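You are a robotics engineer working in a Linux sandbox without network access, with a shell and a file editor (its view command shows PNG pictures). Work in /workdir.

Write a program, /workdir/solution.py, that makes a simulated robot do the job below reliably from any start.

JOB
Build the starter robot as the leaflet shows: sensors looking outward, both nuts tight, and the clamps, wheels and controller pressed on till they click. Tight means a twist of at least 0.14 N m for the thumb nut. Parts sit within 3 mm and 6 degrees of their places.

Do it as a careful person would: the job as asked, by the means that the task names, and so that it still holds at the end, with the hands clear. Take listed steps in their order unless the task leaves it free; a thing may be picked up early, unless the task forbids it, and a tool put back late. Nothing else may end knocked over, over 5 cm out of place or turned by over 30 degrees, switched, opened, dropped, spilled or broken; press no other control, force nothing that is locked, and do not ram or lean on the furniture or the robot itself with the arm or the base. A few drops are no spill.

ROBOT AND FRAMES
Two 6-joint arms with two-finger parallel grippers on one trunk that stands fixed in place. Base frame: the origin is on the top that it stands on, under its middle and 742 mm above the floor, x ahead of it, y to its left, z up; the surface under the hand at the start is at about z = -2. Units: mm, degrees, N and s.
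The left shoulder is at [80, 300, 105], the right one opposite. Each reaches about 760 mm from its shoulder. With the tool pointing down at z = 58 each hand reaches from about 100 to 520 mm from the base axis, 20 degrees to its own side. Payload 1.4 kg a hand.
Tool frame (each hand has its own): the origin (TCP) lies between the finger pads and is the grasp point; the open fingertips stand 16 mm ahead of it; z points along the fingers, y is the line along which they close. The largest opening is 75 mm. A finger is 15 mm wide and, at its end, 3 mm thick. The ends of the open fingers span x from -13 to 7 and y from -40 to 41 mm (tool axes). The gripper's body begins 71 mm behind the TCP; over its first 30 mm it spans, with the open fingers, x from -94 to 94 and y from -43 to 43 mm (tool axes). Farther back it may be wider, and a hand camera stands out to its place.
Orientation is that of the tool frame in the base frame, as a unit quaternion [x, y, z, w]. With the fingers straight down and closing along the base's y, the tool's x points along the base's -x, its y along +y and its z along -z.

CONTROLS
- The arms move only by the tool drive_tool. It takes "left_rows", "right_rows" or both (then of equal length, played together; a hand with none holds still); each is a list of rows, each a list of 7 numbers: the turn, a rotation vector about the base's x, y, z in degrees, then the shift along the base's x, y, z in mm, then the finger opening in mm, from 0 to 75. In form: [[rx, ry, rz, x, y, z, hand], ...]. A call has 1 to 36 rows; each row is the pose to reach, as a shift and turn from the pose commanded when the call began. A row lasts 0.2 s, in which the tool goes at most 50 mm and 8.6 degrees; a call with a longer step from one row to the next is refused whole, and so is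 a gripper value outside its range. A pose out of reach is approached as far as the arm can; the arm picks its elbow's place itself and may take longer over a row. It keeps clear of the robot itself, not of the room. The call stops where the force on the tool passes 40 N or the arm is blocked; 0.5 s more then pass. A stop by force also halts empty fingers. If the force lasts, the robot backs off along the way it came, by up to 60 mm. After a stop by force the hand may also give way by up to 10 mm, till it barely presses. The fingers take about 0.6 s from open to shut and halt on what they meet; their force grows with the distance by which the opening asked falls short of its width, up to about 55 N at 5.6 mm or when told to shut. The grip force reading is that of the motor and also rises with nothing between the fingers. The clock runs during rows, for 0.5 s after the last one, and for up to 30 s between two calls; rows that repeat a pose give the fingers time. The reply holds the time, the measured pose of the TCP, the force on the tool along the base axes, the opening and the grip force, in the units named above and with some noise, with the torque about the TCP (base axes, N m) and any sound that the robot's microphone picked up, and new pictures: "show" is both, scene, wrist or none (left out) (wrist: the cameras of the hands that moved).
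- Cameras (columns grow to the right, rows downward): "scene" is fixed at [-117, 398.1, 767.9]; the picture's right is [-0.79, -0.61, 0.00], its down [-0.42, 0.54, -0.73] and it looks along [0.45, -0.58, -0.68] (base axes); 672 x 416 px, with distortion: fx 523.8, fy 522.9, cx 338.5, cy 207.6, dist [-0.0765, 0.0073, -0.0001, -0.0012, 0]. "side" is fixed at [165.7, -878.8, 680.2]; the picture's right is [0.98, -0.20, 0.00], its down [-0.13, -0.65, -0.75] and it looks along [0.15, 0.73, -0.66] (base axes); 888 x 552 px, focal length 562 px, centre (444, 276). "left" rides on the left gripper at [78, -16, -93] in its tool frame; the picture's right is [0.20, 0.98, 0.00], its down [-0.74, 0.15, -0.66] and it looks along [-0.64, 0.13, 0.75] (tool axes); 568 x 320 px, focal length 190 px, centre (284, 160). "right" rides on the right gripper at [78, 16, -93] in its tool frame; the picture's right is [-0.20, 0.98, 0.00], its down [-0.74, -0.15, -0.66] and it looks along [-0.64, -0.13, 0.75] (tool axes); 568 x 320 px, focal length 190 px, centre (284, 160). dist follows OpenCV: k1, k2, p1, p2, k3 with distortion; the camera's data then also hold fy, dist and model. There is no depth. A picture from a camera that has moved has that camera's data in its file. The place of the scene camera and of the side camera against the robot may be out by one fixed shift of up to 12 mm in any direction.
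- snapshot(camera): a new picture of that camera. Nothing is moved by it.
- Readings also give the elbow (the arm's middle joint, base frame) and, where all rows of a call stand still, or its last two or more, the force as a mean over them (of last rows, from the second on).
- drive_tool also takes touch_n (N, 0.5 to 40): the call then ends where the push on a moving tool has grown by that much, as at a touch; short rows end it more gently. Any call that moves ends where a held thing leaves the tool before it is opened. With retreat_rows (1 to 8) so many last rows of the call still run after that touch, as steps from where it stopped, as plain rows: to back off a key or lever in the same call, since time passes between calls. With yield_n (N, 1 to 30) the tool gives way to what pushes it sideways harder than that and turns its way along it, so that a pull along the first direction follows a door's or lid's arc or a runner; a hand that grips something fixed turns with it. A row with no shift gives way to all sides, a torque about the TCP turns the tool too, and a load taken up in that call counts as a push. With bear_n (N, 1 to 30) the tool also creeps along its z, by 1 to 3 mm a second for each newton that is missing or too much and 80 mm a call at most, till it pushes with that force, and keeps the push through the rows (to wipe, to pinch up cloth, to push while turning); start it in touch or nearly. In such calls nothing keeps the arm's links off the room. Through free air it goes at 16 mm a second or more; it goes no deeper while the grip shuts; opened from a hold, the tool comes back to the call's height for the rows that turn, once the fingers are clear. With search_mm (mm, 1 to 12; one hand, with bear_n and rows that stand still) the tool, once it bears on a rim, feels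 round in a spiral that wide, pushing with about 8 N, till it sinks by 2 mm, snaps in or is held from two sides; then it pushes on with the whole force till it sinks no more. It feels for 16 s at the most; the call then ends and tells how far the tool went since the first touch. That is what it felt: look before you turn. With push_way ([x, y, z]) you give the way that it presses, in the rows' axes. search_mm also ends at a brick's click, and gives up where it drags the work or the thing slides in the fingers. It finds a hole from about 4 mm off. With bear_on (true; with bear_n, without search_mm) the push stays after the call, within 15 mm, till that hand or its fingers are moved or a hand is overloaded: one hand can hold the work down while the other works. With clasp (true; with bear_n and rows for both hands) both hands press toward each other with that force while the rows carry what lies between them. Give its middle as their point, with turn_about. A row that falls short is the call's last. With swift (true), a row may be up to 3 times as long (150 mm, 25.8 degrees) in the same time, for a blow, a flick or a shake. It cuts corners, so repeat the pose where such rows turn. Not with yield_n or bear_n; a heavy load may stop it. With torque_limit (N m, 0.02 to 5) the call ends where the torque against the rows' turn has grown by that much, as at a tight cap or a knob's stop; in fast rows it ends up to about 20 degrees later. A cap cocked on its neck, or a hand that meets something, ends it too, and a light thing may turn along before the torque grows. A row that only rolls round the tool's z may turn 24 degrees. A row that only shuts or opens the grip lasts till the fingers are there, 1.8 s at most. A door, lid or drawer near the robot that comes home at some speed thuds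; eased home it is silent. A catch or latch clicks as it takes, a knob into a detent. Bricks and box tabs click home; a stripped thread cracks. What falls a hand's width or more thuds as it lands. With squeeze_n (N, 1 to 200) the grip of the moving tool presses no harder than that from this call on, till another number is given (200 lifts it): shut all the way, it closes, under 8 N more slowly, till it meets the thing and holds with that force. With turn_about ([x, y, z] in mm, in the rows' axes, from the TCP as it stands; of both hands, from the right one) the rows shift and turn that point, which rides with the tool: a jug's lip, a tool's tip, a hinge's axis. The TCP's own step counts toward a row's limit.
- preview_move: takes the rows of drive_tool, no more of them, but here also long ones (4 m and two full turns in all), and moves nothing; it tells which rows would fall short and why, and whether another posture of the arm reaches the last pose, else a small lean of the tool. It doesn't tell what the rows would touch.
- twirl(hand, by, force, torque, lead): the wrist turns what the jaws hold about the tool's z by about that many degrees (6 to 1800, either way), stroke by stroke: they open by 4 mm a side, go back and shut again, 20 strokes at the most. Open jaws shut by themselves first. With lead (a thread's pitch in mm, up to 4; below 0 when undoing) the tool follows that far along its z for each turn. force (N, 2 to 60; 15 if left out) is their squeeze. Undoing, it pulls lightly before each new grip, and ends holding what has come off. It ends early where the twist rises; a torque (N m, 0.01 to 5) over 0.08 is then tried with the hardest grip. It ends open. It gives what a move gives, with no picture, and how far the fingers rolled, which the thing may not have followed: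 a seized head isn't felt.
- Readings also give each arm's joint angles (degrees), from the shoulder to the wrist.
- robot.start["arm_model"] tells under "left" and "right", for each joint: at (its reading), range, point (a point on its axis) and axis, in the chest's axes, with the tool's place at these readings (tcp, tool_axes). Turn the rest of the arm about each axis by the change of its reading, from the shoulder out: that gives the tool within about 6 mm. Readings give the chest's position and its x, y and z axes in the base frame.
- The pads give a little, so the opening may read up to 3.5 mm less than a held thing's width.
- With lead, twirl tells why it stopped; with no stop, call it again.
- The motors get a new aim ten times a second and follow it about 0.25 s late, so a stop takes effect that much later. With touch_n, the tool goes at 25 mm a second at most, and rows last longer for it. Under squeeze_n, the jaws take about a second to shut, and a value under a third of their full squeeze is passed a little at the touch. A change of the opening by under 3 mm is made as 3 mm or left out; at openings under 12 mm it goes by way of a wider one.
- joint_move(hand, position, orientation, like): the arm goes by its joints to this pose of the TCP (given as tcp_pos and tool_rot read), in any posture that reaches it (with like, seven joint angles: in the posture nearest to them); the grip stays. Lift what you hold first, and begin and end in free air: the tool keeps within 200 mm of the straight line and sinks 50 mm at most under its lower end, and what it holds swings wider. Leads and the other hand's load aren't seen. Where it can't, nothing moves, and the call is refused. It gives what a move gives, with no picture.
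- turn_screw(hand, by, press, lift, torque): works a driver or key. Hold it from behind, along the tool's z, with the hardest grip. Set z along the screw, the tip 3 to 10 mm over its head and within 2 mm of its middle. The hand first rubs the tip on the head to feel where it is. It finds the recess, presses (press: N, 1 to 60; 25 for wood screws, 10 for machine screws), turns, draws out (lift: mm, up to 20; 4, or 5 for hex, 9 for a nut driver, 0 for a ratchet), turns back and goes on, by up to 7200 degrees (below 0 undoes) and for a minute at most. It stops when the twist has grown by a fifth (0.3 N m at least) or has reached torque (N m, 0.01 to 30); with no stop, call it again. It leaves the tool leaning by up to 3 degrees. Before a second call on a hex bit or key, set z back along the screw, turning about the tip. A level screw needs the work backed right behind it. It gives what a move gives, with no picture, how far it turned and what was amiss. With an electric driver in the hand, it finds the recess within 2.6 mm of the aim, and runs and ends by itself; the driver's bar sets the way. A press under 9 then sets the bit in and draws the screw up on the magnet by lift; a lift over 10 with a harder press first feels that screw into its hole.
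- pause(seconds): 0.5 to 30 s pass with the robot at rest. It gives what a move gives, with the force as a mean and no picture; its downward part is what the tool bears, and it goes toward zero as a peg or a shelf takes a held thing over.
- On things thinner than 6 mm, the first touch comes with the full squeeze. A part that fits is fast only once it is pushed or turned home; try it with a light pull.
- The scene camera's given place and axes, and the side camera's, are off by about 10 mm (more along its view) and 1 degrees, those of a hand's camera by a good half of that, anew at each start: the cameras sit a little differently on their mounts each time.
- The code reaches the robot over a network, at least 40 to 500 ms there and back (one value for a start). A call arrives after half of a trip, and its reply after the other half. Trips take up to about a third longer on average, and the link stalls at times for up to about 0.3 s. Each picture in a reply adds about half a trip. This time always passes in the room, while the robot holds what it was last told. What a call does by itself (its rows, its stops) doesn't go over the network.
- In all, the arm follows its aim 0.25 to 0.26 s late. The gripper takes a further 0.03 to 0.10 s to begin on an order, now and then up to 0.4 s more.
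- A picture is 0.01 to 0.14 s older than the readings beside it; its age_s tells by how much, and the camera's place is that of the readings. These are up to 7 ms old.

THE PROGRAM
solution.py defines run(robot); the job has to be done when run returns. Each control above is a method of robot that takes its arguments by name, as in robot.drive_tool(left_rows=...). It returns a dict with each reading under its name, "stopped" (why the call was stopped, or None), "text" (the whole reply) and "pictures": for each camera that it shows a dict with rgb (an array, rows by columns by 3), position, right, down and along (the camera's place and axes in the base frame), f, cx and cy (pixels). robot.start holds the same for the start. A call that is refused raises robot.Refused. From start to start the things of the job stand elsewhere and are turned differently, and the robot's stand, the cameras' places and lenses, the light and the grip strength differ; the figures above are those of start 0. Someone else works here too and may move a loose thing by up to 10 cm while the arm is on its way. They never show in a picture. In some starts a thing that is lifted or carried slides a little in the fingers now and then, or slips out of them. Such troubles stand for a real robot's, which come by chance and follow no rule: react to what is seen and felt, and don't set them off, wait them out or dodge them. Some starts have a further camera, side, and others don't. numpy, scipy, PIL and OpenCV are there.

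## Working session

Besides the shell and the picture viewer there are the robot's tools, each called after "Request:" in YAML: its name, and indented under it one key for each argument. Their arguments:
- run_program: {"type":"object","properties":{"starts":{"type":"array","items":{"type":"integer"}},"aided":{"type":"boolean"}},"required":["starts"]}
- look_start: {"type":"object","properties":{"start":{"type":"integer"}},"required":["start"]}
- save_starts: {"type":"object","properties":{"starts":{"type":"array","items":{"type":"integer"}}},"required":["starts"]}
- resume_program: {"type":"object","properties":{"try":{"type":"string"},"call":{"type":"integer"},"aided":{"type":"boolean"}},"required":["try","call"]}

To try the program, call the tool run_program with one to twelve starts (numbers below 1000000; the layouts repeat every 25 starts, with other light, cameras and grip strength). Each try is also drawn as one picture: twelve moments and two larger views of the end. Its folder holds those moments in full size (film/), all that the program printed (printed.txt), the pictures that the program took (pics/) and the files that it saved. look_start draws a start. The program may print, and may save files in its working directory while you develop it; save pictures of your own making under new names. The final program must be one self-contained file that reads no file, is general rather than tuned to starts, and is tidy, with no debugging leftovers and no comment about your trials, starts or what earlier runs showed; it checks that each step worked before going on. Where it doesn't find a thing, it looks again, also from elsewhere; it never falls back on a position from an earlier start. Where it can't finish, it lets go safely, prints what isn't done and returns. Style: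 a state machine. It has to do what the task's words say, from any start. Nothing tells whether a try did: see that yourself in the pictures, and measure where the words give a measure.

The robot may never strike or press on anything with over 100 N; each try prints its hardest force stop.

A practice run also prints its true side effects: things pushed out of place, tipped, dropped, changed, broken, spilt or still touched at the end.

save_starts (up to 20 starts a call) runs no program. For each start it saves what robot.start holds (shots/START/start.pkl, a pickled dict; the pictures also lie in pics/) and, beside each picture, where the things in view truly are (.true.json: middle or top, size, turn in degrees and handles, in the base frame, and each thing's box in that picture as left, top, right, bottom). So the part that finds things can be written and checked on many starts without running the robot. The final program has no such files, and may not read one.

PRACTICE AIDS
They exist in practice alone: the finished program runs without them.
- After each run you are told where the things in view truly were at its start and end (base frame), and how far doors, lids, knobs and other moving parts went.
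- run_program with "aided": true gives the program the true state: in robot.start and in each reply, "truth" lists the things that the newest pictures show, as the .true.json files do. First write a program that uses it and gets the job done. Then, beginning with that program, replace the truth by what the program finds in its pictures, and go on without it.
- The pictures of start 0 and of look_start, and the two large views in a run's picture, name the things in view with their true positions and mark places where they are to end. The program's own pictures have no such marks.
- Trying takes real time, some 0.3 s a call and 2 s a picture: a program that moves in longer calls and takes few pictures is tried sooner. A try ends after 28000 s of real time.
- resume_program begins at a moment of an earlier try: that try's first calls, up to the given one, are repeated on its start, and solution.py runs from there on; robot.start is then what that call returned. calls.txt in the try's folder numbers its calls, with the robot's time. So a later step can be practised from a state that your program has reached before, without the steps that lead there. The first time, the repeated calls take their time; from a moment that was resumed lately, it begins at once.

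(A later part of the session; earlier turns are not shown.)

Request:
run_program:
  starts: [50,52,54,56,58,60,62,64,66,68,70,74]
  aided: true

```text
start 50: the program ran to its end; ended at 2430 s after 1177 calls; force stops 0; side effects: none; picture: runs/048_start50/film.png
truly, at the start (base frame, mm): robot chassis middle [287.0, -230.0, 23.0], turned -11.0 degrees; square motor middle [230.0, -117.0, 6.0], turned 81.0 degrees; square motor middle [390.0, -251.0, 6.0], turned 130.0 degrees; spacer middle [449.0, -366.0, 10.0], turned -177.0 degrees; spacer middle [372.0, -108.0, 10.0], turned 66.0 degrees; spacer middle [478.0, -399.0, 10.0], turned -19.0 degrees; spacer middle [212.0, -340.0, 10.0], turned -122.0 degrees; deck board middle [394.0, 23.0, 15.0], turned -83.0 degrees; yellow battery middle [284.0, 63.0, 5.0], turned -71.0 degrees; wall sensor middle [439.0, -129.0, 12.0], turned 120.0 degrees; wall sensor middle [439.0, -333.0, 12.0], turned -169.0 degrees; wall sensor middle [533.0, -442.0, 12.0], turned 174.0 degrees; motor clamp middle [414.0, 132.0, 5.0], turned 76.0 degrees; drive wheel middle [144.0, -90.0, 22.0], turned -120.0 degrees; thumb nut middle [339.0, -567.0, 5.0], turned -89.0 degrees; motor clamp middle [298.0, -332.0, 5.0], turned 75.0 degrees
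truly, at the end (base frame, mm): robot chassis middle [251.0, 1.0, 23.0], turned -1.0 degrees; square motor middle [283.0, 28.0, 18.0], turned -14.0 degrees; square motor middle [220.0, 30.0, 18.0], turned -6.0 degrees; spacer middle [277.0, 7.0, 22.0], turned 3.0 degrees; spacer middle [220.0, 50.0, 22.0], turned 42.0 degrees; spacer middle [226.0, 8.0, 22.0], turned 178.0 degrees; spacer middle [285.0, 49.0, 22.0], turned -39.0 degrees; deck board middle [252.0, 29.0, 39.0], turned -2.0 degrees; yellow battery middle [251.0, -16.0, 18.0], turned 178.0 degrees; wall sensor middle [284.0, -44.0, 24.0], turned 44.0 degrees; wall sensor middle [250.0, -53.0, 24.0], turned -1.0 degrees; wall sensor middle [217.0, -42.0, 24.0], turned -47.0 degrees; motor clamp middle [276.0, 28.0, 20.0], turned 178.0 degrees; drive wheel middle [198.0, 30.0, 18.0], turned 89.0 degrees; thumb nut middle [220.0, 51.0, 44.0], turned -54.0 degrees; motor clamp middle [228.0, 29.0, 20.0], turned -1.0 degrees
The starter robot is built.
home 18 of 18 calls 1177

start 52: the program ran to its end; ended at 2778 s after 1223 calls; force stops 0; side effects: none; picture: runs/048_start52/film.png
truly, at the start (base frame, mm): robot chassis middle [354.0, -81.0, 22.0], turned 135.0 degrees; square motor middle [258.0, -219.0, 6.0], turned 105.0 degrees; square motor middle [446.0, -200.0, 6.0], turned 157.0 degrees; spacer middle [222.0, -251.0, 10.0], turned 82.0 degrees; spacer middle [513.0, -393.0, 10.0], turned -136.0 degrees; spacer middle [76.0, -41.0, 10.0], turned -97.0 degrees; spacer middle [511.0, -122.0, 10.0], turned -2.0 degrees; deck board middle [270.0, 82.0, 15.0], turned -68.0 degrees; yellow battery middle [259.0, 247.0, 5.0], turned 43.0 degrees; wall sensor middle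 [285.0, -291.0, 12.0], turned -39.0 degrees; wall sensor middle [306.0, -156.0, 12.0], turned -25.0 degrees; wall sensor middle [440.0, -419.0, 12.0], turned 127.0 degrees; motor clamp middle [223.0, -76.0, 5.0], turned -34.0 degrees; drive wheel middle [157.0, -105.0, 21.0], turned -41.0 degrees; thumb nut middle [398.0, -381.0, 5.0], turned 60.0 degrees; motor clamp middle [534.0, -352.0, 5.0], turned 93.0 degrees
truly, at the end (base frame, mm): robot chassis middle [310.0, -117.0, 22.0], turned 167.0 degrees; square motor middle [334.0, -151.0, 18.0], turned -18.0 degrees; square motor middle [273.0, -136.0, 18.0], turned -8.0 degrees; spacer middle [331.0, -172.0, 21.0], turned 7.0 degrees; spacer middle [334.0, -129.0, 21.0], turned 47.0 degrees; spacer middle [267.0, -156.0, 21.0], turned -143.0 degrees; spacer middle [283.0, -117.0, 21.0], turned 177.0 degrees; deck board middle [303.0, -144.0, 38.0], turned 167.0 degrees; yellow battery middle [314.0, -100.0, 17.0], turned 167.0 degrees; wall sensor middle [288.0, -66.0, 24.0], turned -148.0 degrees; wall sensor middle [353.0, -81.0, 24.0], turned 121.0 degrees; wall sensor middle [320.0, -73.0, 18.0], turned 167.0 degrees; motor clamp middle [281.0, -138.0, 19.0], turned -13.0 degrees; drive wheel middle [251.0, -131.0, 18.0], turned 78.0 degrees; thumb nut middle [267.0, -156.0, 43.0], turned -135.0 degrees; motor clamp middle [327.0, -149.0, 19.0], turned -14.0 degrees
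The starter robot is built.
home 18 of 18 calls 1223

start 54: the program ran to its end; ended at 2121 s after 943 calls; force stops 0; side effects: none; picture: runs/048_start54/film.png
truly, at the start (base frame, mm): robot chassis middle [320.0, 175.0, 15.0], turned -47.0 degrees; square motor middle [353.0, 290.0, -1.0], turned 48.0 degrees; square motor middle [233.0, 78.0, -1.0], turned 35.0 degrees; spacer middle [669.0, 329.0, 3.0], turned -99.0 degrees; spacer middle [318.0, -114.0, 3.0], turned -164.0 degrees; spacer middle [402.0, 332.0, 3.0], turned -10.0 degrees; spacer middle [172.0, 160.0, 3.0], turned 33.0 degrees; deck board middle [477.0, 301.0, 8.0], turned -138.0 degrees; yellow battery middle [426.0, 109.0, -2.0], turned -60.0 degrees; wall sensor middle [-2.0, 109.0, 5.0], turned 172.0 degrees; wall sensor middle [212.0, 131.0, 5.0], turned 176.0 degrees; wall sensor middle [366.0, 48.0, 5.0], turned 5.0 degrees; motor clamp middle [254.0, 226.0, -2.0], turned 54.0 degrees; drive wheel middle [295.0, 337.0, 14.0], turned -130.0 degrees; thumb nut middle [72.0, 164.0, -2.0], turned -134.0 degrees; motor clamp middle [220.0, -195.0, -2.0], turned 70.0 degrees
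truly, at the end (base frame, mm): robot chassis middle [316.0, 177.0, 15.0], turned 14.0 degrees; square motor middle [340.0, 211.0, 11.0], turned 18.0 degrees; square motor middle [279.0, 196.0, 11.0], turned 10.0 degrees; spacer middle [289.0, 177.0, 14.0], turned -141.0 degrees; spacer middle [339.0, 189.0, 14.0], turned 161.0 degrees; spacer middle [272.0, 216.0, 14.0], turned 131.0 degrees; spacer middle [336.0, 232.0, 14.0], turned 143.0 degrees; deck board middle [309.0, 204.0, 31.0], turned 14.0 degrees; yellow battery middle [320.0, 160.0, 11.0], turned 14.0 degrees; wall sensor middle [358.0, 142.0, 17.0], turned 58.0 degrees; wall sensor middle [293.0, 126.0, 17.0], turned -32.0 degrees; wall sensor middle [328.0, 124.0, 17.0], turned 14.0 degrees; motor clamp middle [286.0, 198.0, 12.0], turned 13.0 degrees; drive wheel middle [257.0, 191.0, 11.0], turned 105.0 degrees; thumb nut middle [336.0, 232.0, 36.0], turned 140.0 degrees; motor clamp middle [333.0, 209.0, 12.0], turned -167.0 degrees
The starter robot is built.
home 18 of 18 calls 943

start 56: the program ran to its end; ended at 2059 s after 1006 calls; force stops 0; side effects: none; picture: runs/048_start56/film.png
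truly, at the start (base frame, mm): robot chassis middle [356.0, -81.0, 22.0], turned -176.0 degrees; square motor middle [185.0, 126.0, 5.0], turned 89.0 degrees; square motor middle [247.0, -67.0, 5.0], turned 85.0 degrees; spacer middle [246.0, 118.0, 9.0], turned 92.0 degrees; spacer middle [199.0, 45.0, 9.0], turned 84.0 degrees; spacer middle [174.0, -144.0, 9.0], turned -146.0 degrees; spacer middle [288.0, -196.0, 9.0], turned -117.0 degrees; deck board middle [380.0, 259.0, 14.0], turned -69.0 degrees; yellow battery middle [389.0, 391.0, 5.0], turned 124.0 degrees; wall sensor middle [284.0, -347.0, 11.0], turned -100.0 degrees; wall sensor middle [457.0, -126.0, 11.0], turned -122.0 degrees; wall sensor middle [438.0, -255.0, 11.0], turned -1.0 degrees; motor clamp middle [231.0, 165.0, 4.0], turned 33.0 degrees; drive wheel middle [144.0, 217.0, 21.0], turned -123.0 degrees; thumb nut middle [301.0, 73.0, 5.0], turned 111.0 degrees; motor clamp middle [421.0, 17.0, 4.0], turned 18.0 degrees
truly, at the end (base frame, mm): robot chassis middle [356.0, -42.0, 22.0], turned 180.0 degrees; square motor middle [387.0, -69.0, 17.0], turned -5.0 degrees; square motor middle [324.0, -69.0, 17.0], turned 75.0 degrees; spacer middle [322.0, -90.0, 21.0], turned 27.0 degrees; spacer middle [382.0, -49.0, 21.0], turned 146.0 degrees; spacer middle [388.0, -91.0, 21.0], turned 125.0 degrees; spacer middle [330.0, -49.0, 21.0], turned -7.0 degrees; deck board middle [356.0, -69.0, 38.0], turned 179.0 degrees; yellow battery middle [346.0, -31.0, 22.0], turned -179.0 degrees; wall sensor middle [322.0, 2.0, 23.0], turned -135.0 degrees; wall sensor middle [389.0, 2.0, 24.0], turned 135.0 degrees; wall sensor middle [356.0, 13.0, 24.0], turned 180.0 degrees; motor clamp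 middle [379.0, -70.0, 19.0], turned -178.0 degrees; drive wheel middle [301.0, -69.0, 17.0], turned -90.0 degrees; thumb nut middle [388.0, -91.0, 43.0], turned -126.0 degrees; motor clamp middle [331.0, -69.0, 19.0], turned 0.0 degrees
The starter robot is built.
home 18 of 18 calls 1006

start 58: the program ran to its end; ended at 2607 s after 919 calls; force stops 0; side effects: none; picture: runs/048_start58/film.png
truly, at the start (base frame, mm): robot chassis middle [294.0, 136.0, 18.0], turned -70.0 degrees; square motor middle [323.0, 251.0, 1.0], turned 122.0 degrees; square motor middle [327.0, 24.0, 1.0], turned 90.0 degrees; spacer middle [433.0, 205.0, 5.0], turned 178.0 degrees; spacer middle [292.0, 44.0, 5.0], turned -46.0 degrees; spacer middle [112.0, 150.0, 5.0], turned 34.0 degrees; spacer middle [231.0, -297.0, 5.0], turned -31.0 degrees; deck board middle [403.0, 392.0, 10.0], turned -81.0 degrees; yellow battery middle [243.0, 293.0, 1.0], turned 134.0 degrees; wall sensor middle [140.0, -64.0, 7.0], turned -148.0 degrees; wall sensor middle [185.0, 40.0, 7.0], turned -169.0 degrees; wall sensor middle [354.0, -236.0, 7.0], turned 10.0 degrees; motor clamp middle [374.0, 497.0, 0.0], turned -141.0 degrees; drive wheel middle [313.0, 367.0, 17.0], turned -89.0 degrees; thumb nut middle [356.0, -43.0, 1.0], turned 20.0 degrees; motor clamp middle [387.0, 238.0, 0.0], turned -178.0 degrees
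truly, at the end (base frame, mm): robot chassis middle [294.0, 162.0, 18.0], turned -8.0 degrees; square motor middle [267.0, 194.0, 13.0], turned 167.0 degrees; square motor middle [329.0, 185.0, 13.0], turned -106.0 degrees; spacer middle [269.0, 172.0, 17.0], turned -151.0 degrees; spacer middle [268.0, 215.0, 17.0], turned 69.0 degrees; spacer middle [334.0, 206.0, 17.0], turned 166.0 degrees; spacer middle [320.0, 165.0, 17.0], turned -16.0 degrees; deck board middle [297.0, 190.0, 34.0], turned -8.0 degrees; yellow battery middle [291.0, 145.0, 13.0], turned 172.0 degrees; wall sensor middle [255.0, 124.0, 19.0], turned -53.0 degrees; wall sensor middle [286.0, 108.0, 19.0], turned -8.0 degrees; wall sensor middle [321.0, 114.0, 19.0], turned 37.0 degrees; motor clamp middle [321.0, 186.0, 15.0], turned -8.0 degrees; drive wheel middle [351.0, 182.0, 13.0], turned 82.0 degrees; thumb nut middle [268.0, 215.0, 39.0], turned 53.0 degrees; motor clamp middle [274.0, 193.0, 15.0], turned 173.0 degrees
The starter robot is built.
home 18 of 18 calls 919

start 60: the program ran to its end; ended at 2380 s after 1302 calls; force stops 0; side effects: none; picture: runs/048_start60/film.png
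truly, at the start (base frame, mm): robot chassis middle [410.0, -25.0, 21.0], turned 165.0 degrees; square motor middle [217.0, -128.0, 4.0], turned 147.0 degrees; square motor middle [332.0, -262.0, 4.0], turned 143.0 degrees; spacer middle [529.0, -134.0, 8.0], turned 153.0 degrees; spacer middle [636.0, -313.0, 8.0], turned 175.0 degrees; spacer middle [338.0, -186.0, 8.0], turned -112.0 degrees; deck board middle [259.0, 79.0, 13.0], turned -19.0 degrees; yellow battery middle [228.0, -23.0, 4.0], turned -147.0 degrees; wall sensor middle [323.0, -108.0, 10.0], turned -1.0 degrees; wall sensor middle [436.0, -176.0, 10.0], turned -9.0 degrees; wall sensor middle [480.0, -104.0, 10.0], turned 104.0 degrees; motor clamp middle [402.0, -275.0, 3.0], turned 49.0 degrees; drive wheel middle [175.0, 31.0, 20.0], turned -69.0 degrees; thumb nut middle [263.0, -232.0, 4.0], turned 61.0 degrees; motor clamp middle [297.0, -63.0, 3.0], turned 143.0 degrees; drive wheel middle [458.0, -283.0, 20.0], turned -60.0 degrees
truly, at the end (base frame, mm): robot chassis middle [375.0, -29.0, 21.0], turned 164.0 degrees; square motor middle [337.0, -47.0, 16.0], turned 168.0 degrees; square motor middle [398.0, -64.0, 16.0], turned 159.0 degrees; spacer middle [398.0, -42.0, 20.0], turned -160.0 degrees; spacer middle [330.0, -66.0, 20.0], turned -85.0 degrees; spacer middle [394.0, -85.0, 20.0], turned -99.0 degrees; deck board middle [367.0, -55.0, 37.0], turned 164.0 degrees; yellow battery middle [380.0, -13.0, 16.0], turned 164.0 degrees; wall sensor middle [420.0, 4.0, 23.0], turned 119.0 degrees; wall sensor middle [355.0, 22.0, 23.0], turned -151.0 degrees; wall sensor middle [390.0, 23.0, 23.0], turned 164.0 degrees; motor clamp middle [391.0, -62.0, 18.0], turned 166.0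 degrees; drive wheel middle [420.0, -70.0, 16.0], turned 61.0 degrees; thumb nut middle [393.0, -85.0, 42.0], turned -40.0 degrees; motor clamp middle [344.0, -49.0, 18.0], turned 163.0 degrees; drive wheel middle [316.0, -40.0, 16.0], turned 73.0 degrees
The starter robot is built.
home 18 of 18 calls 1302

start 62: the program ran to its end; ended at 1736 s after 769 calls; force stops 0; side effects: none; picture: runs/048_start62/film.png
truly, at the start (base frame, mm): robot chassis middle [318.0, 98.0, 18.0], turned 170.0 degrees; square motor middle [103.0, 185.0, 1.0], turned 75.0 degrees; square motor middle [87.0, 64.0, 1.0], turned 135.0 degrees; spacer middle [234.0, 1.0, 5.0], turned 143.0 degrees; spacer middle [277.0, 204.0, 5.0], turned 19.0 degrees; spacer middle [158.0, 46.0, 5.0], turned -34.0 degrees; spacer middle [343.0, -85.0, 5.0], turned -18.0 degrees; deck board middle [305.0, 367.0, 10.0], turned -79.0 degrees; yellow battery middle [221.0, 432.0, 1.0], turned 43.0 degrees; wall sensor middle [224.0, 82.0, 7.0], turned -173.0 degrees; wall sensor middle [266.0, -273.0, 7.0], turned 101.0 degrees; wall sensor middle [239.0, -165.0, 7.0], turned 157.0 degrees; motor clamp middle [181.0, 152.0, 0.0], turned -155.0 degrees; drive wheel middle [213.0, 280.0, 17.0], turned -111.0 degrees; thumb nut middle [434.0, -273.0, 1.0], turned -7.0 degrees; motor clamp middle [127.0, -141.0, 0.0], turned 150.0 degrees
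truly, at the end (base frame, mm): robot chassis middle [342.0, 90.0, 18.0], turned 157.0 degrees; square motor middle [302.0, 77.0, 13.0], turned -59.0 degrees; square motor middle [360.0, 52.0, 13.0], turned 145.0 degrees; spacer middle [292.0, 58.0, 17.0], turned -4.0 degrees; spacer middle [352.0, 32.0, 17.0], turned -94.0 degrees; spacer middle [363.0, 74.0, 17.0], turned -175.0 degrees; spacer middle [315.0, 94.0, 17.0], turned -129.0 degrees; deck board middle [161.0, 46.0, -2.0], turned -46.0 degrees; yellow battery middle [348.0, 105.0, 13.0], turned -23.0 degrees; wall sensor middle [329.0, 143.0, 19.0], turned -158.0 degrees; wall sensor middle [364.0, 140.0, 19.0], turned 156.0 degrees; wall sensor middle [390.0, 117.0, 19.0], turned 111.0 degrees; motor clamp middle [309.0, 74.0, 15.0], turned 156.0 degrees; drive wheel middle [282.0, 86.0, 13.0], turned -114.0 degrees; thumb nut middle [434.0, -273.0, 1.0], turned -7.0 degrees; motor clamp middle [353.0, 55.0, 15.0], turned 156.0 degrees
Stopped because the chassis is not where it was. Not done: deck, nut, nut, controller.
home 14 of 18 calls 769

start 64: the program ran to its end; ended at 2564 s after 1165 calls; force stops 0; side effects: none; picture: runs/048_start64/film.png
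truly, at the start (base frame, mm): robot chassis middle [435.0, -100.0, 24.0], turned 160.0 degrees; square motor middle [170.0, -178.0, 8.0], turned 159.0 degrees; square motor middle [234.0, -246.0, 8.0], turned 171.0 degrees; spacer middle [323.0, -42.0, 12.0], turned 74.0 degrees; spacer middle [337.0, 53.0, 12.0], turned 84.0 degrees; spacer middle [313.0, -120.0, 12.0], turned -51.0 degrees; spacer middle [688.0, -196.0, 12.0], turned -159.0 degrees; deck board middle [230.0, 33.0, 17.0], turned -35.0 degrees; yellow battery middle [187.0, -106.0, 7.0], turned -116.0 degrees; wall sensor middle [530.0, -303.0, 14.0], turned -62.0 degrees; wall sensor middle [383.0, -242.0, 14.0], turned -131.0 degrees; motor clamp middle [413.0, 37.0, 7.0], turned -96.0 degrees; drive wheel middle [138.0, -12.0, 24.0], turned -69.0 degrees; thumb nut middle [325.0, -250.0, 7.0], turned -108.0 degrees; motor clamp middle [282.0, -339.0, 7.0], turned -52.0 degrees; drive wheel middle [441.0, -260.0, 24.0], turned -47.0 degrees
truly, at the end (base frame, mm): robot chassis middle [418.0, -108.0, 24.0], turned 155.0 degrees; square motor middle [378.0, -119.0, 20.0], turned -124.0 degrees; square motor middle [434.0, -146.0, 20.0], turned 73.0 degrees; spacer middle [391.0, -102.0, 24.0], turned 179.0 degrees; spacer middle [438.0, -125.0, 24.0], turned 118.0 degrees; spacer middle [427.0, -166.0, 24.0], turned -138.0 degrees; spacer middle [367.0, -138.0, 24.0], turned -92.0 degrees; deck board middle [405.0, -133.0, 41.0], turned 155.0 degrees; yellow battery middle [425.0, -91.0, 19.0], turned 155.0 degrees; wall sensor middle [441.0, -58.0, 26.0], turned 155.0 degrees; wall sensor middle [406.0, -54.0, 26.0], turned -160.0 degrees; wall sensor middle [467.0, -82.0, 26.0], turned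 110.0 degrees; motor clamp middle [428.0, -143.0, 21.0], turned -26.0 degrees; drive wheel middle [357.0, -110.0, 20.0], turned -116.0 degrees; thumb nut middle [427.0, -166.0, 46.0], turned 159.0 degrees; motor clamp middle [384.0, -122.0, 21.0], turned -25.0 degrees
The starter robot is built.
home 18 of 18 calls 1165

start 66: the program ran to its end; ended at 1992 s after 950 calls; force stops 0; side effects: none; picture: runs/048_start66/film.png
truly, at the start (base frame, mm): robot chassis middle [336.0, 90.0, 22.0], turned -85.0 degrees; square motor middle [317.0, 220.0, 6.0], turned 95.0 degrees; square motor middle [209.0, -57.0, 6.0], turned 93.0 degrees; spacer middle [247.0, 77.0, 10.0], turned 98.0 degrees; spacer middle [342.0, -99.0, 10.0], turned -141.0 degrees; spacer middle [487.0, 23.0, 10.0], turned -92.0 degrees; spacer middle [262.0, 171.0, 10.0], turned -62.0 degrees; deck board middle [447.0, 355.0, 15.0], turned -111.0 degrees; yellow battery middle [286.0, 298.0, 5.0], turned 62.0 degrees; wall sensor middle [265.0, -219.0, 12.0], turned 90.0 degrees; wall sensor middle [236.0, 42.0, 12.0], turned -77.0 degrees; wall sensor middle [472.0, 79.0, 12.0], turned 82.0 degrees; motor clamp middle [307.0, -13.0, 5.0], turned -169.0 degrees; drive wheel middle [209.0, 258.0, 21.0], turned -74.0 degrees; thumb nut middle [450.0, -184.0, 5.0], turned 165.0 degrees; motor clamp middle [433.0, 68.0, 5.0], turned 165.0 degrees
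truly, at the end (base frame, mm): robot chassis middle [350.0, 110.0, 22.0], turned 14.0 degrees; square motor middle [313.0, 129.0, 18.0], turned -170.0 degrees; square motor middle [374.0, 144.0, 18.0], turned -84.0 degrees; spacer middle [371.0, 165.0, 21.0], turned -175.0 degrees; spacer middle [374.0, 122.0, 21.0], turned 97.0 degrees; spacer middle [324.0, 110.0, 21.0], turned 121.0 degrees; spacer middle [306.0, 149.0, 21.0], turned -159.0 degrees; deck board middle [344.0, 136.0, 38.0], turned 15.0 degrees; yellow battery middle [355.0, 93.0, 17.0], turned 14.0 degrees; wall sensor middle [328.0, 59.0, 24.0], turned -32.0 degrees; wall sensor middle [393.0, 75.0, 24.0], turned 59.0 degrees; wall sensor middle [363.0, 57.0, 24.0], turned 14.0 degrees; motor clamp middle [367.0, 142.0, 19.0], turned 14.0 degrees; drive wheel middle [396.0, 150.0, 18.0], turned 104.0 degrees; thumb nut middle [371.0, 165.0, 43.0], turned 125.0 degrees; motor clamp middle [320.0, 131.0, 19.0], turned 14.0 degrees
The starter robot is built.
home 18 of 18 calls 950

start 68: the program ran to its end; ended at 2268 s after 1012 calls; force stops 0; side effects: none; picture: runs/048_start68/film.png
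truly, at the start (base frame, mm): robot chassis middle [287.0, 135.0, 16.0], turned 144.0 degrees; square motor middle [594.0, -53.0, -1.0], turned -33.0 degrees; square motor middle [477.0, 34.0, -1.0], turned 24.0 degrees; spacer middle [776.0, 60.0, 3.0], turned -93.0 degrees; spacer middle [377.0, -133.0, 3.0], turned 43.0 degrees; spacer middle [532.0, 108.0, 3.0], turned -148.0 degrees; spacer middle [679.0, -14.0, 3.0], turned -44.0 degrees; deck board middle [779.0, -174.0, 8.0], turned -176.0 degrees; yellow battery middle [624.0, -224.0, -2.0], turned 113.0 degrees; wall sensor middle [482.0, -195.0, 5.0], turned 49.0 degrees; wall sensor middle [308.0, -176.0, 5.0], turned 77.0 degrees; wall sensor middle [495.0, -91.0, 5.0], turned 174.0 degrees; motor clamp middle [743.0, -252.0, -2.0], turned 37.0 degrees; drive wheel middle [739.0, -18.0, 15.0], turned 173.0 degrees; thumb nut middle [520.0, -137.0, -2.0], turned 67.0 degrees; motor clamp middle [626.0, -116.0, -2.0], turned -14.0 degrees
truly, at the end (base frame, mm): robot chassis middle [294.0, 137.0, 16.0], turned 140.0 degrees; square motor middle [301.0, 95.0, 11.0], turned 50.0 degrees; square motor middle [252.0, 136.0, 11.0], turned 26.0 degrees; spacer middle [270.0, 148.0, 15.0], turned -78.0 degrees; spacer middle [289.0, 78.0, 15.0], turned 110.0 degrees; spacer middle [238.0, 121.0, 15.0], turned -40.0 degrees; spacer middle [310.0, 114.0, 15.0], turned 179.0 degrees; deck board middle [765.0, -120.0, 3.0], turned 115.0 degrees; yellow battery middle [306.0, 150.0, 11.0], turned 140.0 degrees; wall sensor middle [348.0, 149.0, 17.0], turned 95.0 degrees; wall sensor middle [329.0, 178.0, 17.0], turned 140.0 degrees; wall sensor middle [297.0, 192.0, 17.0], turned -174.0 degrees; motor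 clamp middle [258.0, 131.0, 13.0], turned 139.0 degrees; drive wheel middle [235.0, 150.0, 11.0], turned 50.0 degrees; thumb nut middle [520.0, -137.0, -2.0], turned 67.0 degrees; motor clamp middle [295.0, 100.0, 13.0], turned 143.0 degrees
Stopped because no hand can take the deck. Not done: deck, nut, nut, controller.
home 14 of 18 calls 1012

start 70: the program ran to its end; ended at 2806 s after 1324 calls; force stops 0; side effects: none; picture: runs/048_start70/film.png
truly, at the start (base frame, mm): robot chassis middle [371.0, 119.0, 17.0], turned -165.0 degrees; square motor middle [345.0, 272.0, 1.0], turned 45.0 degrees; square motor middle [196.0, 148.0, 1.0], turned 64.0 degrees; spacer middle [265.0, 222.0, 5.0], turned 76.0 degrees; spacer middle [269.0, 164.0, 5.0], turned 132.0 degrees; spacer middle [515.0, 346.0, 5.0], turned 145.0 degrees; spacer middle [238.0, -186.0, 5.0], turned -143.0 degrees; deck board middle [510.0, 189.0, 10.0], turned -130.0 degrees; yellow battery middle [630.0, 265.0, 0.0], turned -7.0 degrees; wall sensor middle [141.0, -45.0, 7.0], turned -29.0 degrees; wall sensor middle [176.0, -182.0, 7.0], turned 145.0 degrees; wall sensor middle [267.0, 53.0, 7.0], turned -135.0 degrees; motor clamp middle [501.0, 56.0, 0.0], turned -158.0 degrees; drive wheel middle [451.0, 251.0, 16.0], turned -165.0 degrees; thumb nut middle [410.0, -23.0, 0.0], turned 161.0 degrees; motor clamp middle [330.0, -72.0, 0.0], turned 18.0 degrees
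truly, at the end (base frame, mm): robot chassis middle [314.0, 40.0, 17.0], turned -159.0 degrees; square motor middle [353.0, 25.0, 13.0], turned -61.0 degrees; square motor middle [295.0, 3.0, 13.0], turned 26.0 degrees; spacer middle [301.0, -17.0, 17.0], turned -27.0 degrees; spacer middle [340.0, 43.0, 17.0], turned -2.0 degrees; spacer middle [362.0, 6.0, 17.0], turned 75.0 degrees; deck board middle [324.0, 14.0, 34.0], turned -160.0 degrees; yellow battery middle [308.0, 56.0, 12.0], turned 20.0 degrees; wall sensor middle [295.0, 91.0, 19.0], turned -159.0 degrees; wall sensor middle [267.0, 69.0, 19.0], turned -114.0 degrees; wall sensor middle [330.0, 93.0, 19.0], turned 156.0 degrees; motor clamp middle [346.0, 22.0, 14.0], turned 21.0 degrees; drive wheel middle [274.0, -5.0, 13.0], turned -75.0 degrees; thumb nut middle [362.0, 6.0, 38.0], turned -51.0 degrees; drive wheel middle [374.0, 33.0, 13.0], turned -72.0 degrees; thumb nut middle [301.0, -17.0, 38.0], turned -144.0 degrees
The starter robot is built.
home 18 of 18 calls 1324

start 74: the program ran to its end; ended at 321 s after 111 calls; force stops 0; side effects: none; picture: runs/048_start74/film.png
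truly, at the start (base frame, mm): robot chassis middle [421.0, -188.0, 18.0], turned -3.0 degrees; square motor middle [521.0, -76.0, 2.0], turned 22.0 degrees; square motor middle [324.0, 6.0, 2.0], turned -7.0 degrees; spacer middle [486.0, 46.0, 6.0], turned -83.0 degrees; spacer middle [380.0, -14.0, 6.0], turned -160.0 degrees; spacer middle [436.0, -15.0, 6.0], turned -101.0 degrees; spacer middle [287.0, 140.0, 6.0], turned -40.0 degrees; deck board middle [665.0, -222.0, 11.0], turned 144.0 degrees; yellow battery middle [718.0, -43.0, 1.0], turned -55.0 degrees; wall sensor middle [137.0, -14.0, 8.0], turned -85.0 degrees; wall sensor middle [436.0, -54.0, 8.0], turned 133.0 degrees; wall sensor middle [322.0, -129.0, 8.0], turned -149.0 degrees; motor clamp middle [752.0, -304.0, 1.0], turned -142.0 degrees; drive wheel middle [648.0, 9.0, 18.0], turned 163.0 degrees; thumb nut middle [584.0, -113.0, 1.0], turned 42.0 degrees; motor clamp middle [274.0, -175.0, 1.0], turned 112.0 degrees
truly, at the end (base frame, mm): robot chassis middle [420.0, -190.0, 18.0], turned -4.0 degrees; square motor middle [453.0, -165.0, 14.0], turned -72.0 degrees; square motor middle [391.0, -161.0, 14.0], turned -94.0 degrees; spacer middle [486.0, 46.0, 6.0], turned -83.0 degrees; spacer middle [380.0, -14.0, 6.0], turned -160.0 degrees; spacer middle [436.0, -15.0, 6.0], turned -101.0 degrees; spacer middle [287.0, 140.0, 6.0], turned -40.0 degrees; deck board middle [665.0, -222.0, 11.0], turned 144.0 degrees; yellow battery middle [718.0, -43.0, 1.0], turned -55.0 degrees; wall sensor middle [137.0, -14.0, 8.0], turned -85.0 degrees; wall sensor middle [436.0, -54.0, 8.0], turned 133.0 degrees; wall sensor middle [322.0, -129.0, 8.0], turned -149.0 degrees; motor clamp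 middle [752.0, -304.0, 1.0], turned -142.0 degrees; drive wheel middle [648.0, 9.0, 18.0], turned 163.0 degrees; thumb nut middle [584.0, -113.0, 1.0], turned 42.0 degrees; motor clamp middle [274.0, -175.0, 1.0], turned 112.0 degrees
Stopped because not enough values to unpack (expected 3, got 1). Not done: motor, clamp, clamp, wheel, wheel, battery, sensor, sensor, sensor, spacer, spacer, spacer, spacer, deck, nut, nut, controller.
home 1 of 18 calls 111
```

```bash
cd /workdir; grep -h TROUBLE runs/048_start74/dbg.txt | cut -c1-220 | head -12; for s in 50 52 54 56 58 60 62 64 66 68 70; do echo == $s; grep -h TROUBLE runs/048_start$s/dbg.txt | cut -c1-150 | sed 's/TROUBLE //' | awk '{print}' | cut -d'[' -f1 | tr '\n' ';' | cut -c1-1100; echo; done
```

```text
62 TROUBLE Lost('the motor is not where it was') [('take', 2582), ('pick', 2073), ('straddle', 2064), ('watch', 2054)]
109 TROUBLE ValueError('not enough values to unpack (expected 3, got 1)') [('deliver', 2587), ('fit', 2351), ('release', 2102), ('work_loose', 2109)]
111 TROUBLE ValueError('not enough values to unpack (expected 3, got 1)') [('choose', 2815), ('choose', 2560), ('plan', 2015), ('pose', 1036)]
111 TROUBLE ValueError('not enough values to unpack (expected 3, got 1)') [('choose', 2815), ('choose', 2560), ('plan', 2015), ('pose', 1036)]
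111 TROUBLE ValueError('not enough values to unpack (expected 3, got 1)') [('choose', 2815), ('choose', 2560), ('plan', 2015), ('pose', 1036)]
111 TROUBLE ValueError('not enough values to unpack (expected 3, got 1)') [('choose', 2815), ('choose', 2560), ('plan', 2015), ('pose', 1036)]
111 TROUBLE ValueError('not enough values to unpack (expected 3, got 1)') [('choose', 2815), ('choose', 2560), ('plan', 2015), ('pose', 1036)]
111 TROUBLE ValueError('not enough values to unpack (expected 3, got 1)') [('choose', 2815), ('choose', 2560), ('plan', 2015), ('pose', 1036)]
== 50
537 Lost('the spacer is not where it was') ;619 Awkward('the two hands have no room at the nut') ;633 Awkward('the two hands have no room at the nut') ;

== 52
474 Unhandy('no hand can take the sensor') ;475 Lost('the sensor is not where it was') ;788 Trouble('the left arm has no free way') ;935 Awkward('the two hands have no room at the nut') ;1195 Lost('the chassis is not where it was') ;

== 54
813 Awkward('the two hands have no room at the nut') ;

== 56
983 Lost('the chassis is not where it was') ;

== 58
449 Lost('the spacer is not where it was') ;783 Awkward('the two hands have no room at the nut') ;

== 60
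256 Awkward('no hand gets at the place of the wheel') ;586 Lost('the chassis is not where it was') ;

== 62
320 Awkward('no hand gets at the place of the wheel') ;662 Lost('the chassis is not where it was') ;669 Lost('the chassis is not where it was') ;694 Lost('the chassis is not where it was') ;699 Lost('the chassis is not where it was') ;727 Lost('the chassis is not where it was') ;731 Lost('the chassis is not where it was') ;755 Lost('the chassis is not where it was') ;759 Lost('the chassis is not where it was') ;

== 64
356 Unhandy('no hand can take the sensor') ;370 Unhandy('no hand can take the sensor') ;378 Unhandy('no hand can take the sensor') ;

== 66
803 Awkward('the two hands have no room at the nut') ;

== 68
135 Unhandy('no hand can take the clamp') ;228 Unhandy('no hand can take the clamp') ;240 Unhandy('no hand can take the clamp') ;253 Unhandy('no hand can take the clamp') ;382 Unhandy('no hand can take the wheel') ;424 Unhandy('no hand can take the wheel') ;495 Unhandy('no hand can take the battery') ;780 Unhandy('no hand can take the spacer') ;788 Trouble('something keeps the fingers from the spacer') ;790 Unhandy('no hand can take the spacer') ;799 Trouble('something keeps the fingers from the spacer') ;801 Unhandy('no hand can take the spacer') ;871 Unhandy('no hand can take the spacer') ;885 Unhandy('no hand can take the spacer') ;895 Unhandy('no hand can take the spacer') ;903 Unhandy('no hand can take the spacer') ;913 Unhandy('no hand can take the spacer') ;997 Unhandy('no hand can take the deck') ;1011 Unhandy('no hand can take the deck') ;1011 Trouble('the deck is out of reach') ;1011 Unhandy('no hand can take the deck') ;1011 Unhandy('no hand can take the deck') ;1011 Unhandy('no hand can take the deck') ;1011 Unhandy('no hand can take the deck')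 ;1011 Unhandy('no hand can 

== 70
78 Lost('the clamp is not where it was') ;82 Lost('the clamp is not where it was') ;87 Lost('the clamp is not where it was') ;144 Lost('the chassis is not where it was') ;500 Lost('the sensor is not where it was') ;750 Awkward('the two hands have no room at the nut') ;1109 Trouble('the fingers missed the nut') ;
```

```bash
cd /workdir; cat src/k_skills.py
```

```text
# ------------------------------------------------------------------ taking, setting down and fitting parts

HARDEST, GENTLE, HOME, CREEP = 32.0, 4.0, 1.7, 1.0


def scatter(count):
    """The points of a spiral that fills the plane evenly, from its middle out."""
    return np.sqrt(count) * np.cos(2.4 * count + np.array([0, np.pi / 2, 0]))


class Handler(Planner):
    aside = trim = np.zeros(3)

    def watch(self, arm, reply, thing, first=False):
        """Takes in a picture that has to show the thing, and what the arm holds."""
        supports = self.look(arm, reply, thing)
        if first and thing is not self.chassis and supports[thing]:
            if (half := self.half_turn(arm, Picture(reply["pictures"][arm.hand]), thing)) is not None:
                self.turn_about(thing, half)
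                raise Trouble(f"the {thing.kind.name} faces the other way")
        for wanted in (arm.held, thing):
            if wanted and supports[wanted] * (2 if wanted is arm.held else self.lenience(wanted.kind)) < SEEN:
                raise Lost(wanted)
        return supports

    def straddle(self, thing, stance, pose):
        """Brings the open fingers round the pinch of a stance at a pose in the frame of a thing."""
        arm, pinch = stance.arm, stance.grasp.pinch

        def tool(back):
            return self.over_floor(self.pose(thing) @ pose @ stance.twin @ stance.grasp.tool, pinch) @ shift(z=-back)

        self.watch(arm, self.travel(arm, arm.posture(tool(HOVER)), stance.gap, show="wrist"), thing, first=True)
        self.watch(arm, arm.move(tool(30), 12, show="wrist"), thing)
        arm.settle(tool(22), 2.5)
        self.watch(arm, arm.move(tool(11), 5, show="wrist"), thing)
        if not arm.settle(tool(CREEP)) < 6:
            raise Trouble(f"something keeps the fingers from the {thing.kind.name}")

    def pick(self, thing, stance):
        arm, pinch = stance.arm, stance.grasp.pinch
        self.straddle(thing, stance, SAME)
        self.look(arm, arm.grip(pinch.width + 5, show="wrist"), thing)
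        arm.grip(0, squeeze_n=45 if thing.kind.solid is NUT else 30)
        if arm.gap > pinch.width + 3:
            arm.grip(stance.gap)
            arm.settle(shift(z=3.5) @ arm.tool)
            arm.grip(0)
        pads = shift(z=-PAD) @ inv(arm.tool) @ self.pose(thing) @ stance.twin @ stance.grasp.tool @ shift(z=PAD)
        if not -4 < arm.gap - pinch.width < 2:
            arm.grip(stance.gap)
            raise Lost(thing)
        self.odd *= 1 - around(self.middle(thing), 25)
        if thing.kind.name + " stand" in KINDS and thing.offset is SAME:
            self.things.append(Thing(KINDS[thing.kind.name + " stand"], thing.place, SAME))
        pads = to_pose(to_step(pads) * (0, 1, 0, 1, 0, 1))
        arm.held, arm.grasp, thing.place = thing, stance.grasp, None
        arm.first_hold = thing.offset = shift(z=PAD) @ pads @ shift(z=-PAD) @ inv(stance.grasp.tool)
        arm.move(shift(z=12) @ arm.tool @ shift(z=-3), 5)
        self.watch(arm, arm.move(shift(z=10) @ arm.tool @ shift(z=-25), show="wrist"), thing)
        log(" picked", round(arm.gap - pinch.width, 1), to_step(thing.offset @ stance.grasp.tool))

    def release(self, arm, width):
        """Opens the fingers as far as leaves them the most room on both their sides."""
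        arm.held, obstacles = None, self.obstacles(arm.held)
        gap = max(np.ceil(width + np.arange(1.2, 10)),
                  key=lambda gap: min(self.clearance(arm, arm.tool, gap, obstacles), (gap - width) / 2) - abs(gap - width - 5) / 50)
        arm.grip(gap)
        log(" release", gap - width, round(arm.gap - gap, 1))
        if arm.gap < gap - 1:
            self.work_loose(arm, width)

    def work_loose(self, arm, width):
        """Frees fingers that have opened against something: tries smaller openings till the chassis stays behind as they rise."""
        start, play = arm.tool, arm.gap - width
        for share in (0.7, 0.95, 0.4):
            arm.grip(0)
            before = self.touch_look(arm, arm.grip(width + 0.2 + share * play, show="wrist"))[self.chassis]
            if self.touch_look(arm, arm.move(start @ shift(z=-13), 4, show="wrist"))[self.chassis] >= 0.75 * before:
                return
            arm.move(start, 4)

    def height(self, thing):
        """How far over the table a thing's lowest point is."""
        return carry(self.pose(thing), thing.kind.solid.corners)[:, 2].min() - self.world.table

    def set_down(self, thing, stance):
        """Puts the held part on the table at a station."""
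        arm, station = stance.arm, stance.station

        def tool(height):
            return shift(z=height) @ station.pose @ stance.twin @ inv(thing.offset)

        self.watch(arm, self.travel(arm, arm.joints_for(tool(40)), show="wrist"), thing)
        self.watch(arm, arm.move(tool(9), 10, show="wrist"), thing)
        arm.move(tool(4), 3)
        lag = arm.lag
        arm.move(shift(z=-self.height(thing) - 4) @ arm.tool, 2.5)
        arm.ease((lag + arm.lag) / 2)
        log(" set", round(self.height(thing), 1))
        if self.height(thing) > 4 + 2 * self.setbacks:
            self.odd += (self.shown + 1) * around(self.middle(thing), 15)
            raise Trouble(f"something lies where the {thing.kind.name} was to be put")
        lies = shift(*self.middle(thing)[:2] - carry(station.lies, thing.kind.solid.middle)[:2]) @ station.lies
        arm.grip(0, squeeze_n=GENTLE)
        self.release(arm, stance.grasp.pinch.width)
        thing.place, thing.offset = self.world.new_place(), station.rest
        self.world.put(thing.place, lies @ inv(station.rest), (3, 3, 4))
        arm.ease(lag)
        self.look_after(arm, self.withdraw(arm), thing)

    def look_after(self, arm, reply, thing):
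        """Sees how a part lies that was let go on the table, if need be from other sides too."""
        self.upset.add(thing.kind)
        support = self.look(arm, reply, thing)[thing]
        if support < WELL_SEEN:
            log(" looking after", thing.kind.name)
            thing.belief, thing.lead = 0.3, 0
            self.unseen += 3 * around(self.middle(thing), 40)
            self.world.loosen(thing.place, (8, 8, 20))
            self.survey([thing.kind], 4, lambda: thing.sure)
            if support > SEEN and all(length(self.middle(other) - self.middle(thing)) > 45 for other in self.all_of(thing.kind)):
                thing.belief = 0.5
                self.things.append(thing)

    def slide(self, handle, here, there):
        """Slides the chassis over the table by a part of it."""
        arm, start, pinch = here.arm, self.pose(self.chassis), here.grasp.pinch
        offset = inv(start) @ here.station.pose
        self.straddle(self.chassis, here, offset)
        arm.grip(0, squeeze_n=20)
        start, goal, lag = self.pose(self.chassis), there.station.pose @ inv(offset), arm.lag
        hold, count = inv(start) @ arm.tool, int(np.abs(apart(start, goal)).max() / 4) + 2
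        postures = [arm.joints_for(between(start, goal, share) @ hold) for share in np.linspace(0, 1, count)]
        arm.send([joints + lag + arm.strain(joints, self.world.tool(arm.hand, joints)[:3, 3], (0, 0, -2)) for joints in postures])
        self.world.put(self.chassis.place, arm.tool @ inv(hold), (3, 3, 4))
        self.release(arm, max(arm.gap + 1, pinch.width))
        arm.ease(lag)
        self.watch(arm, self.withdraw(arm), self.chassis)

    def drag(self, thing, stance, step):
        """Draws a part over the table, pinched by the very fingertips."""
        arm = stance.arm
        self.straddle(thing, stance, inv(self.pose(thing)) @ stance.station.pose)
        lag, start = arm.lag, arm.tool
        arm.grip(0, squeeze_n=20)
        if arm.gap > 2:
            arm.play(arm.line(shift(*step) @ arm.tool, 4))
        self.world.put(thing.place, shift(*apart(start, arm.tool)[3:5]) @ self.world.pose(thing.place), (4, 4, 12))
        log(" dragged", arm.gap, step, apart(start, arm.tool)[3:])
        arm.move(shift(z=start[2, 3] - arm.tool[2, 3] - 3) @ arm.tool, 2.5)
        arm.grip(0, squeeze_n=GENTLE)
        arm.grip(stance.gap)
        arm.ease(lag)
        self.look_after(arm, arm.move(shift(z=25) @ arm.tool @ shift(z=-20), 8, show="wrist"), thing)

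    def rake(self, thing, stance, step):
        """Lowers a fingertip behind a part and pushes that over the table."""
        arm, middle = stance.arm, self.middle(thing)

        def tool(up, back=0):
            return shift(*self.middle(thing) - middle + (0, 0, up)) @ self.over_floor(stance.tool, stance.grasp.pinch) @ shift(z=-back)

        self.look(arm, self.travel(arm, arm.posture(tool(15, HOVER)), stance.gap, show="wrist"), thing)
        self.look(arm, arm.move(tool(15, 25), 8, show="wrist"), thing)
        for up in (14, 0):
            arm.settle(tool(up), 2.5)
        arm.move(shift(*3 * unit(step)) @ tool(-3), 2.5)
        arm.play(arm.line(shift(*step) @ arm.tool, 4))
        self.world.put(thing.place, shift(*0.6 * step) @ self.world.pose(thing.place), (6, 6, 15))
        log(" raked", step)
        self.look_after(arm, arm.move(shift(z=25) @ arm.tool @ shift(z=-20), 8, show="wrist"), thing)

    def aim(self, seat, height, snuggle=-1.0):
        """The shift of a part that is so far short of its seat, and so far toward a wall that guides it in."""
        return np.dot((height, snuggle), (seat.way, seat.wall)) + np.cross(seat.way, self.aside) + self.trim

    def seat_tool(self, thing, stance, *shortfall):
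        """The tool's pose with the held part short of its seat."""
        seat = stance.station.seat
        return self.pose(self.chassis) @ shift(*self.aim(seat, *shortfall)) @ seat.pose @ stance.twin @ inv(thing.offset)

    def seat_error(self, thing, stance):
        """The turn and shift of the held part from its seat, in the chassis' axes."""
        middle = shift(*thing.kind.solid.middle)
        return apart(stance.station.seat.pose @ stance.twin @ middle, inv(self.pose(self.chassis)) @ self.pose(thing) @ middle)

    def seat_height(self, thing, stance):
        return self.seat_error(thing, stance)[3:] @ stance.station.seat.way

    def feel_table(self, thing, stance):
        """Stands a held wheel on the table before its shaft, where it is at the shaft's height."""
        arm, seat = stance.arm, stance.station.seat
        for height in (12, 3):
            self.watch(arm, arm.move(shift(z=height) @ self.seat_tool(thing, stance, seat.entry + 7), 6, show="wrist"), self.chassis)
        lag = arm.lag
        arm.move(shift(z=-self.seat_error(thing, stance)[5] - 5) @ arm.tool, 2.5)
        self.watch(arm, arm.ease(lag, show="wrist"), self.chassis)
        self.trim = np.array([0, 0, self.seat_error(thing, stance)[5] + 0.5])
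        log(" table", self.trim, arm.force, truth(self, thing, stance))

    def line_up(self, thing, stance):
        """Brings the held part to just short of where it meets its seat."""
        arm, seat = stance.arm, stance.station.seat
        if seat.hold == "shaft":
            self.feel_table(thing, stance)
        for height in (9, 4.5, 1.8, 4, 1.8, 4, 1.8)[bool(self.aside.any() or self.trim.any()):]:
            self.watch(arm, arm.move(self.seat_tool(thing, stance, seat.entry + height), 6, show="wrist"), self.chassis)
            miss = self.seat_error(thing, stance)[3:] - self.aim(seat, seat.entry)
            if height < 2 and length(np.cross(miss, seat.way)) < 0.8:
                break
        if length(miss) > 7:
            raise Awkward(f"something is in the way of the {thing.kind.name}")
        log(" above", self.seat_error(thing, stance), truth(self, thing, stance))

    def touch_look(self, arm, reply, *fitted):
        """Takes in a picture after a touch that may have shifted the chassis."""
        self.world.loosen(self.chassis.place, 1.5)
        return self.look(arm, reply, self.chassis, *fitted, slips=SLIPS[:2])

    def sink(self, thing, stance, lag):
        """Lets the held part into its seat as far as it goes under a light push; gives how far it has yet to go."""
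        arm, seat, before = stance.arm, stance.station.seat, np.inf
        while seat.snug - 1 < (height := self.seat_height(thing, stance)) < before - 1:
            snuggle = -1 if height > seat.entry - 1.3 else 2.5 * (height > seat.snug + 0.5)
            before, postures = height, arm.line(self.seat_tool(thing, stance, min(height, seat.entry + 1) - 5, snuggle), 2)
            self.touch_look(arm, arm.send(np.add(postures + postures[-1:], lag), show="wrist"))
            log("  in", self.seat_error(thing, stance), arm.force, truth(self, thing, stance))
        return height

    def felt_miss(self, thing, stance):
        """The shift from its seat of a held part that rests on a rim, whose height tells how far it is from the camera."""
        arm, seat, axes = stance.arm, stance.station.seat, self.pose(self.chassis)[:3, :3]
        ray = unit(self.middle(thing) - arm.camera[:3, 3]) @ axes
        ray *= ray @ seat.way / ((ray @ seat.way) ** 2 + 0.1)
        rise = np.clip(min(np.subtract((*seat.rims, seat.snug), self.seat_height(thing, stance)), key=abs), -4, 4)
        slight = np.clip(rise, -1.3, 1.3)
        if abs(rise) < 4 and seat.way[2]:
            step = shift(*(rise - slight) * axes @ ray @ arm.tool[:3, :3])
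            arm.first_hold, thing.offset = step @ arm.first_hold, step @ thing.offset
        return self.seat_error(thing, stance)[3:] - self.trim + slight * ray * (abs(rise) < 4) * seat.way[2]

    def sweep(self, thing, stance, count):
        """Slides the held part, which rests on a rim, across the middle of its seat, each time a little differently."""
        arm, seat, start, axes = stance.arm, stance.station.seat, stance.arm.tool, self.pose(self.chassis)[:3, :3]
        miss, borne = self.felt_miss(thing, stance) + 0.3 * scatter(count + 0.1), arm.force[2]
        across = axes @ (np.cross(seat.way, np.cross(seat.way, miss)) + np.sign(seat.entry - 1.3 - miss @ seat.way) * np.multiply(seat.wall, 1.5))
        for _ in range(9):
            arm.play(arm.line(shift(*unit(across) * 2.2) @ arm.tool, 1.2))
            if apart(start, arm.tool)[3:] @ unit(across) > length(across) + 0.9 or arm.force[2] > borne + 4:
                break
        log("  wiggled", self.seat_error(thing, stance), arm.force, truth(self, thing, stance))

    def press(self, arm, seat, lag, force):
        """Presses down with about this force and lets off again; gives the force to try next."""
        foot, before = carry(self.pose(self.chassis), seat.foot), arm.tool
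        arm.ease(lag + arm.strain(arm.joints, foot, self.pose(self.chassis)[:3, :3] @ seat.push * force))
        felt = length(arm.force)
        reply = arm.ease(lag, show="wrist")
        dragged = (carry(arm.tool @ inv(before), foot) - foot)[:2]
        if length(dragged) > 3:
            self.world.put(self.chassis.place, shift(*dragged) @ self.pose(self.chassis), 2)
        self.touch_look(arm, reply)
        return min(force * min(1.35, HARDEST / (felt + 1)), 1.15 * HARDEST)

    def insert(self, thing, stance, attempt):
        """Feels the held part into its seat and presses it, if it is pressed from above; gives whether it is in."""
        arm, seat = stance.arm, stance.station.seat
        lag, force, presses = arm.lag, 15 if seat.snug else 6, 0
        for count in range(7):
            height = self.sink(thing, stance, lag)
            astray = count == 0 and self.seat_error(thing, stance)[3:] @ seat.wall < -1
            if not seat.short and height < seat.snug + 2.5 and not astray:
                harder = self.press(arm, seat, lag, force)
                log("  pushed", self.seat_error(thing, stance), round(force), truth(self, thing, stance))
                height = self.seat_height(thing, stance)
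                if height < seat.snug + 1.2:
                    force, presses = harder, presses + 1
                thing.home = self.clicked if seat.hold else height < HOME and presses >= seat.presses[0]
            guided = (seat.short or height > seat.snug + 2.5) and self.guided(thing, stance, count)
            if (thing.home or guided or presses == seat.presses[1] or count > 1 + presses or
                    (seat.short and height < self.deepest(thing, stance) + 1.2)):
                break
            if height > HOME:
                self.sweep(thing, stance, count + 2 * attempt)
        arm.ease(lag)
        return thing.home or guided or height < self.deepest(thing, stance) + 1.5 + attempt * (not seat.snug)

    def guided(self, thing, stance, sweeps):
        """Whether the held part is so far in, or so well lined up, that it slides on by itself once it is let go."""
        seat, miss = stance.station.seat, self.seat_error(thing, stance)[3:]
        return miss @ seat.way < seat.rims[-1] - 6.5 or (seat.hold == "hooks" and sweeps > 0 and miss[2] < 9.5 and abs(miss[0]) < 0.8)

    def deepest(self, thing, stance):
        """How far short of its seat the held part is when it binds, or when the fingers meet what is built."""
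        arm, seat, built = stance.arm, stance.station.seat, [(part.kind, self.pose(part)) for part in self.fitted]
        return next((height for height in np.arange(seat.snug, seat.snug + 4, 0.5)
                     if self.clearance(arm, self.seat_tool(thing, stance, height), arm.gap, built) > -0.5), seat.snug)

    def withdraw(self, arm):
        """Draws the opened fingers out of the work."""
        goal = arm.tool @ shift(z=-45)
        reply = arm.move(goal, 8, show="wrist")
        return arm.move(goal, 8, show="wrist") if reply["stopped"] else reply

    def fit(self, thing, stance):
        """Puts the held part into its seat and lets go."""
        arm, seat = stance.arm, stance.station.seat
        self.clicked, self.aside, self.trim = False, np.zeros(3), np.zeros(3)
        hover = shift(z=25) @ self.seat_tool(thing, stance, seat.entry + 3)
        self.watch(arm, self.travel(arm, arm.joints_for(hover), show="wrist"), self.chassis)
        for attempt in range(6):
            self.aside = 0.6 * scatter(attempt) * (-1) ** self.setbacks
            self.line_up(thing, stance)
            if attempt == 5:
                raise Trouble(f"the {thing.kind.name} does not go in")
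            if self.insert(thing, stance, attempt):
                break
        height = 0 if thing.home else min(self.seat_height(thing, stance), seat.snug + 3)
        self.release(arm, stance.grasp.pinch.width)
        thing.place, thing.offset, thing.seat = self.chassis.place, shift(*np.multiply(seat.way, height)) @ seat.pose, seat
        thing.tries = 0
        self.fitted.append(thing)
        self.inspect(arm, thing)

    def inspect(self, arm, thing):
        """Draws the hand off a fitted part and sees whether that is in its seat, and how deep."""
        support, thing.tries = self.touch_look(arm, self.withdraw(arm), thing)[thing], thing.tries + 1
        if thing.kind is KINDS["motor"]:
            thing.home = support > 0.4 and -2 < thing.proud < 1.1 + 0.3 * thing.tries
        elif not thing.seat.hold and support > SEEN:
            thing.home = abs(thing.proud) < HOME + 0.2 + 0.3 * (thing.tries + thing.home)
        elif thing.seat.hold in ("hooks", "shaft", "click"):
            thing.home = self.clicked or (thing.tries > 3 and support > SEEN and abs(thing.proud) < 1)
        log(" fitted", thing.kind.name, thing.home, round(thing.proud, 1), round(support, 2), truth(self, thing))
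        if thing.home:
            thing.offset = thing.seat.pose
        elif support < SEEN / 2 and thing.tries > 2:
            raise Lost(thing)
```

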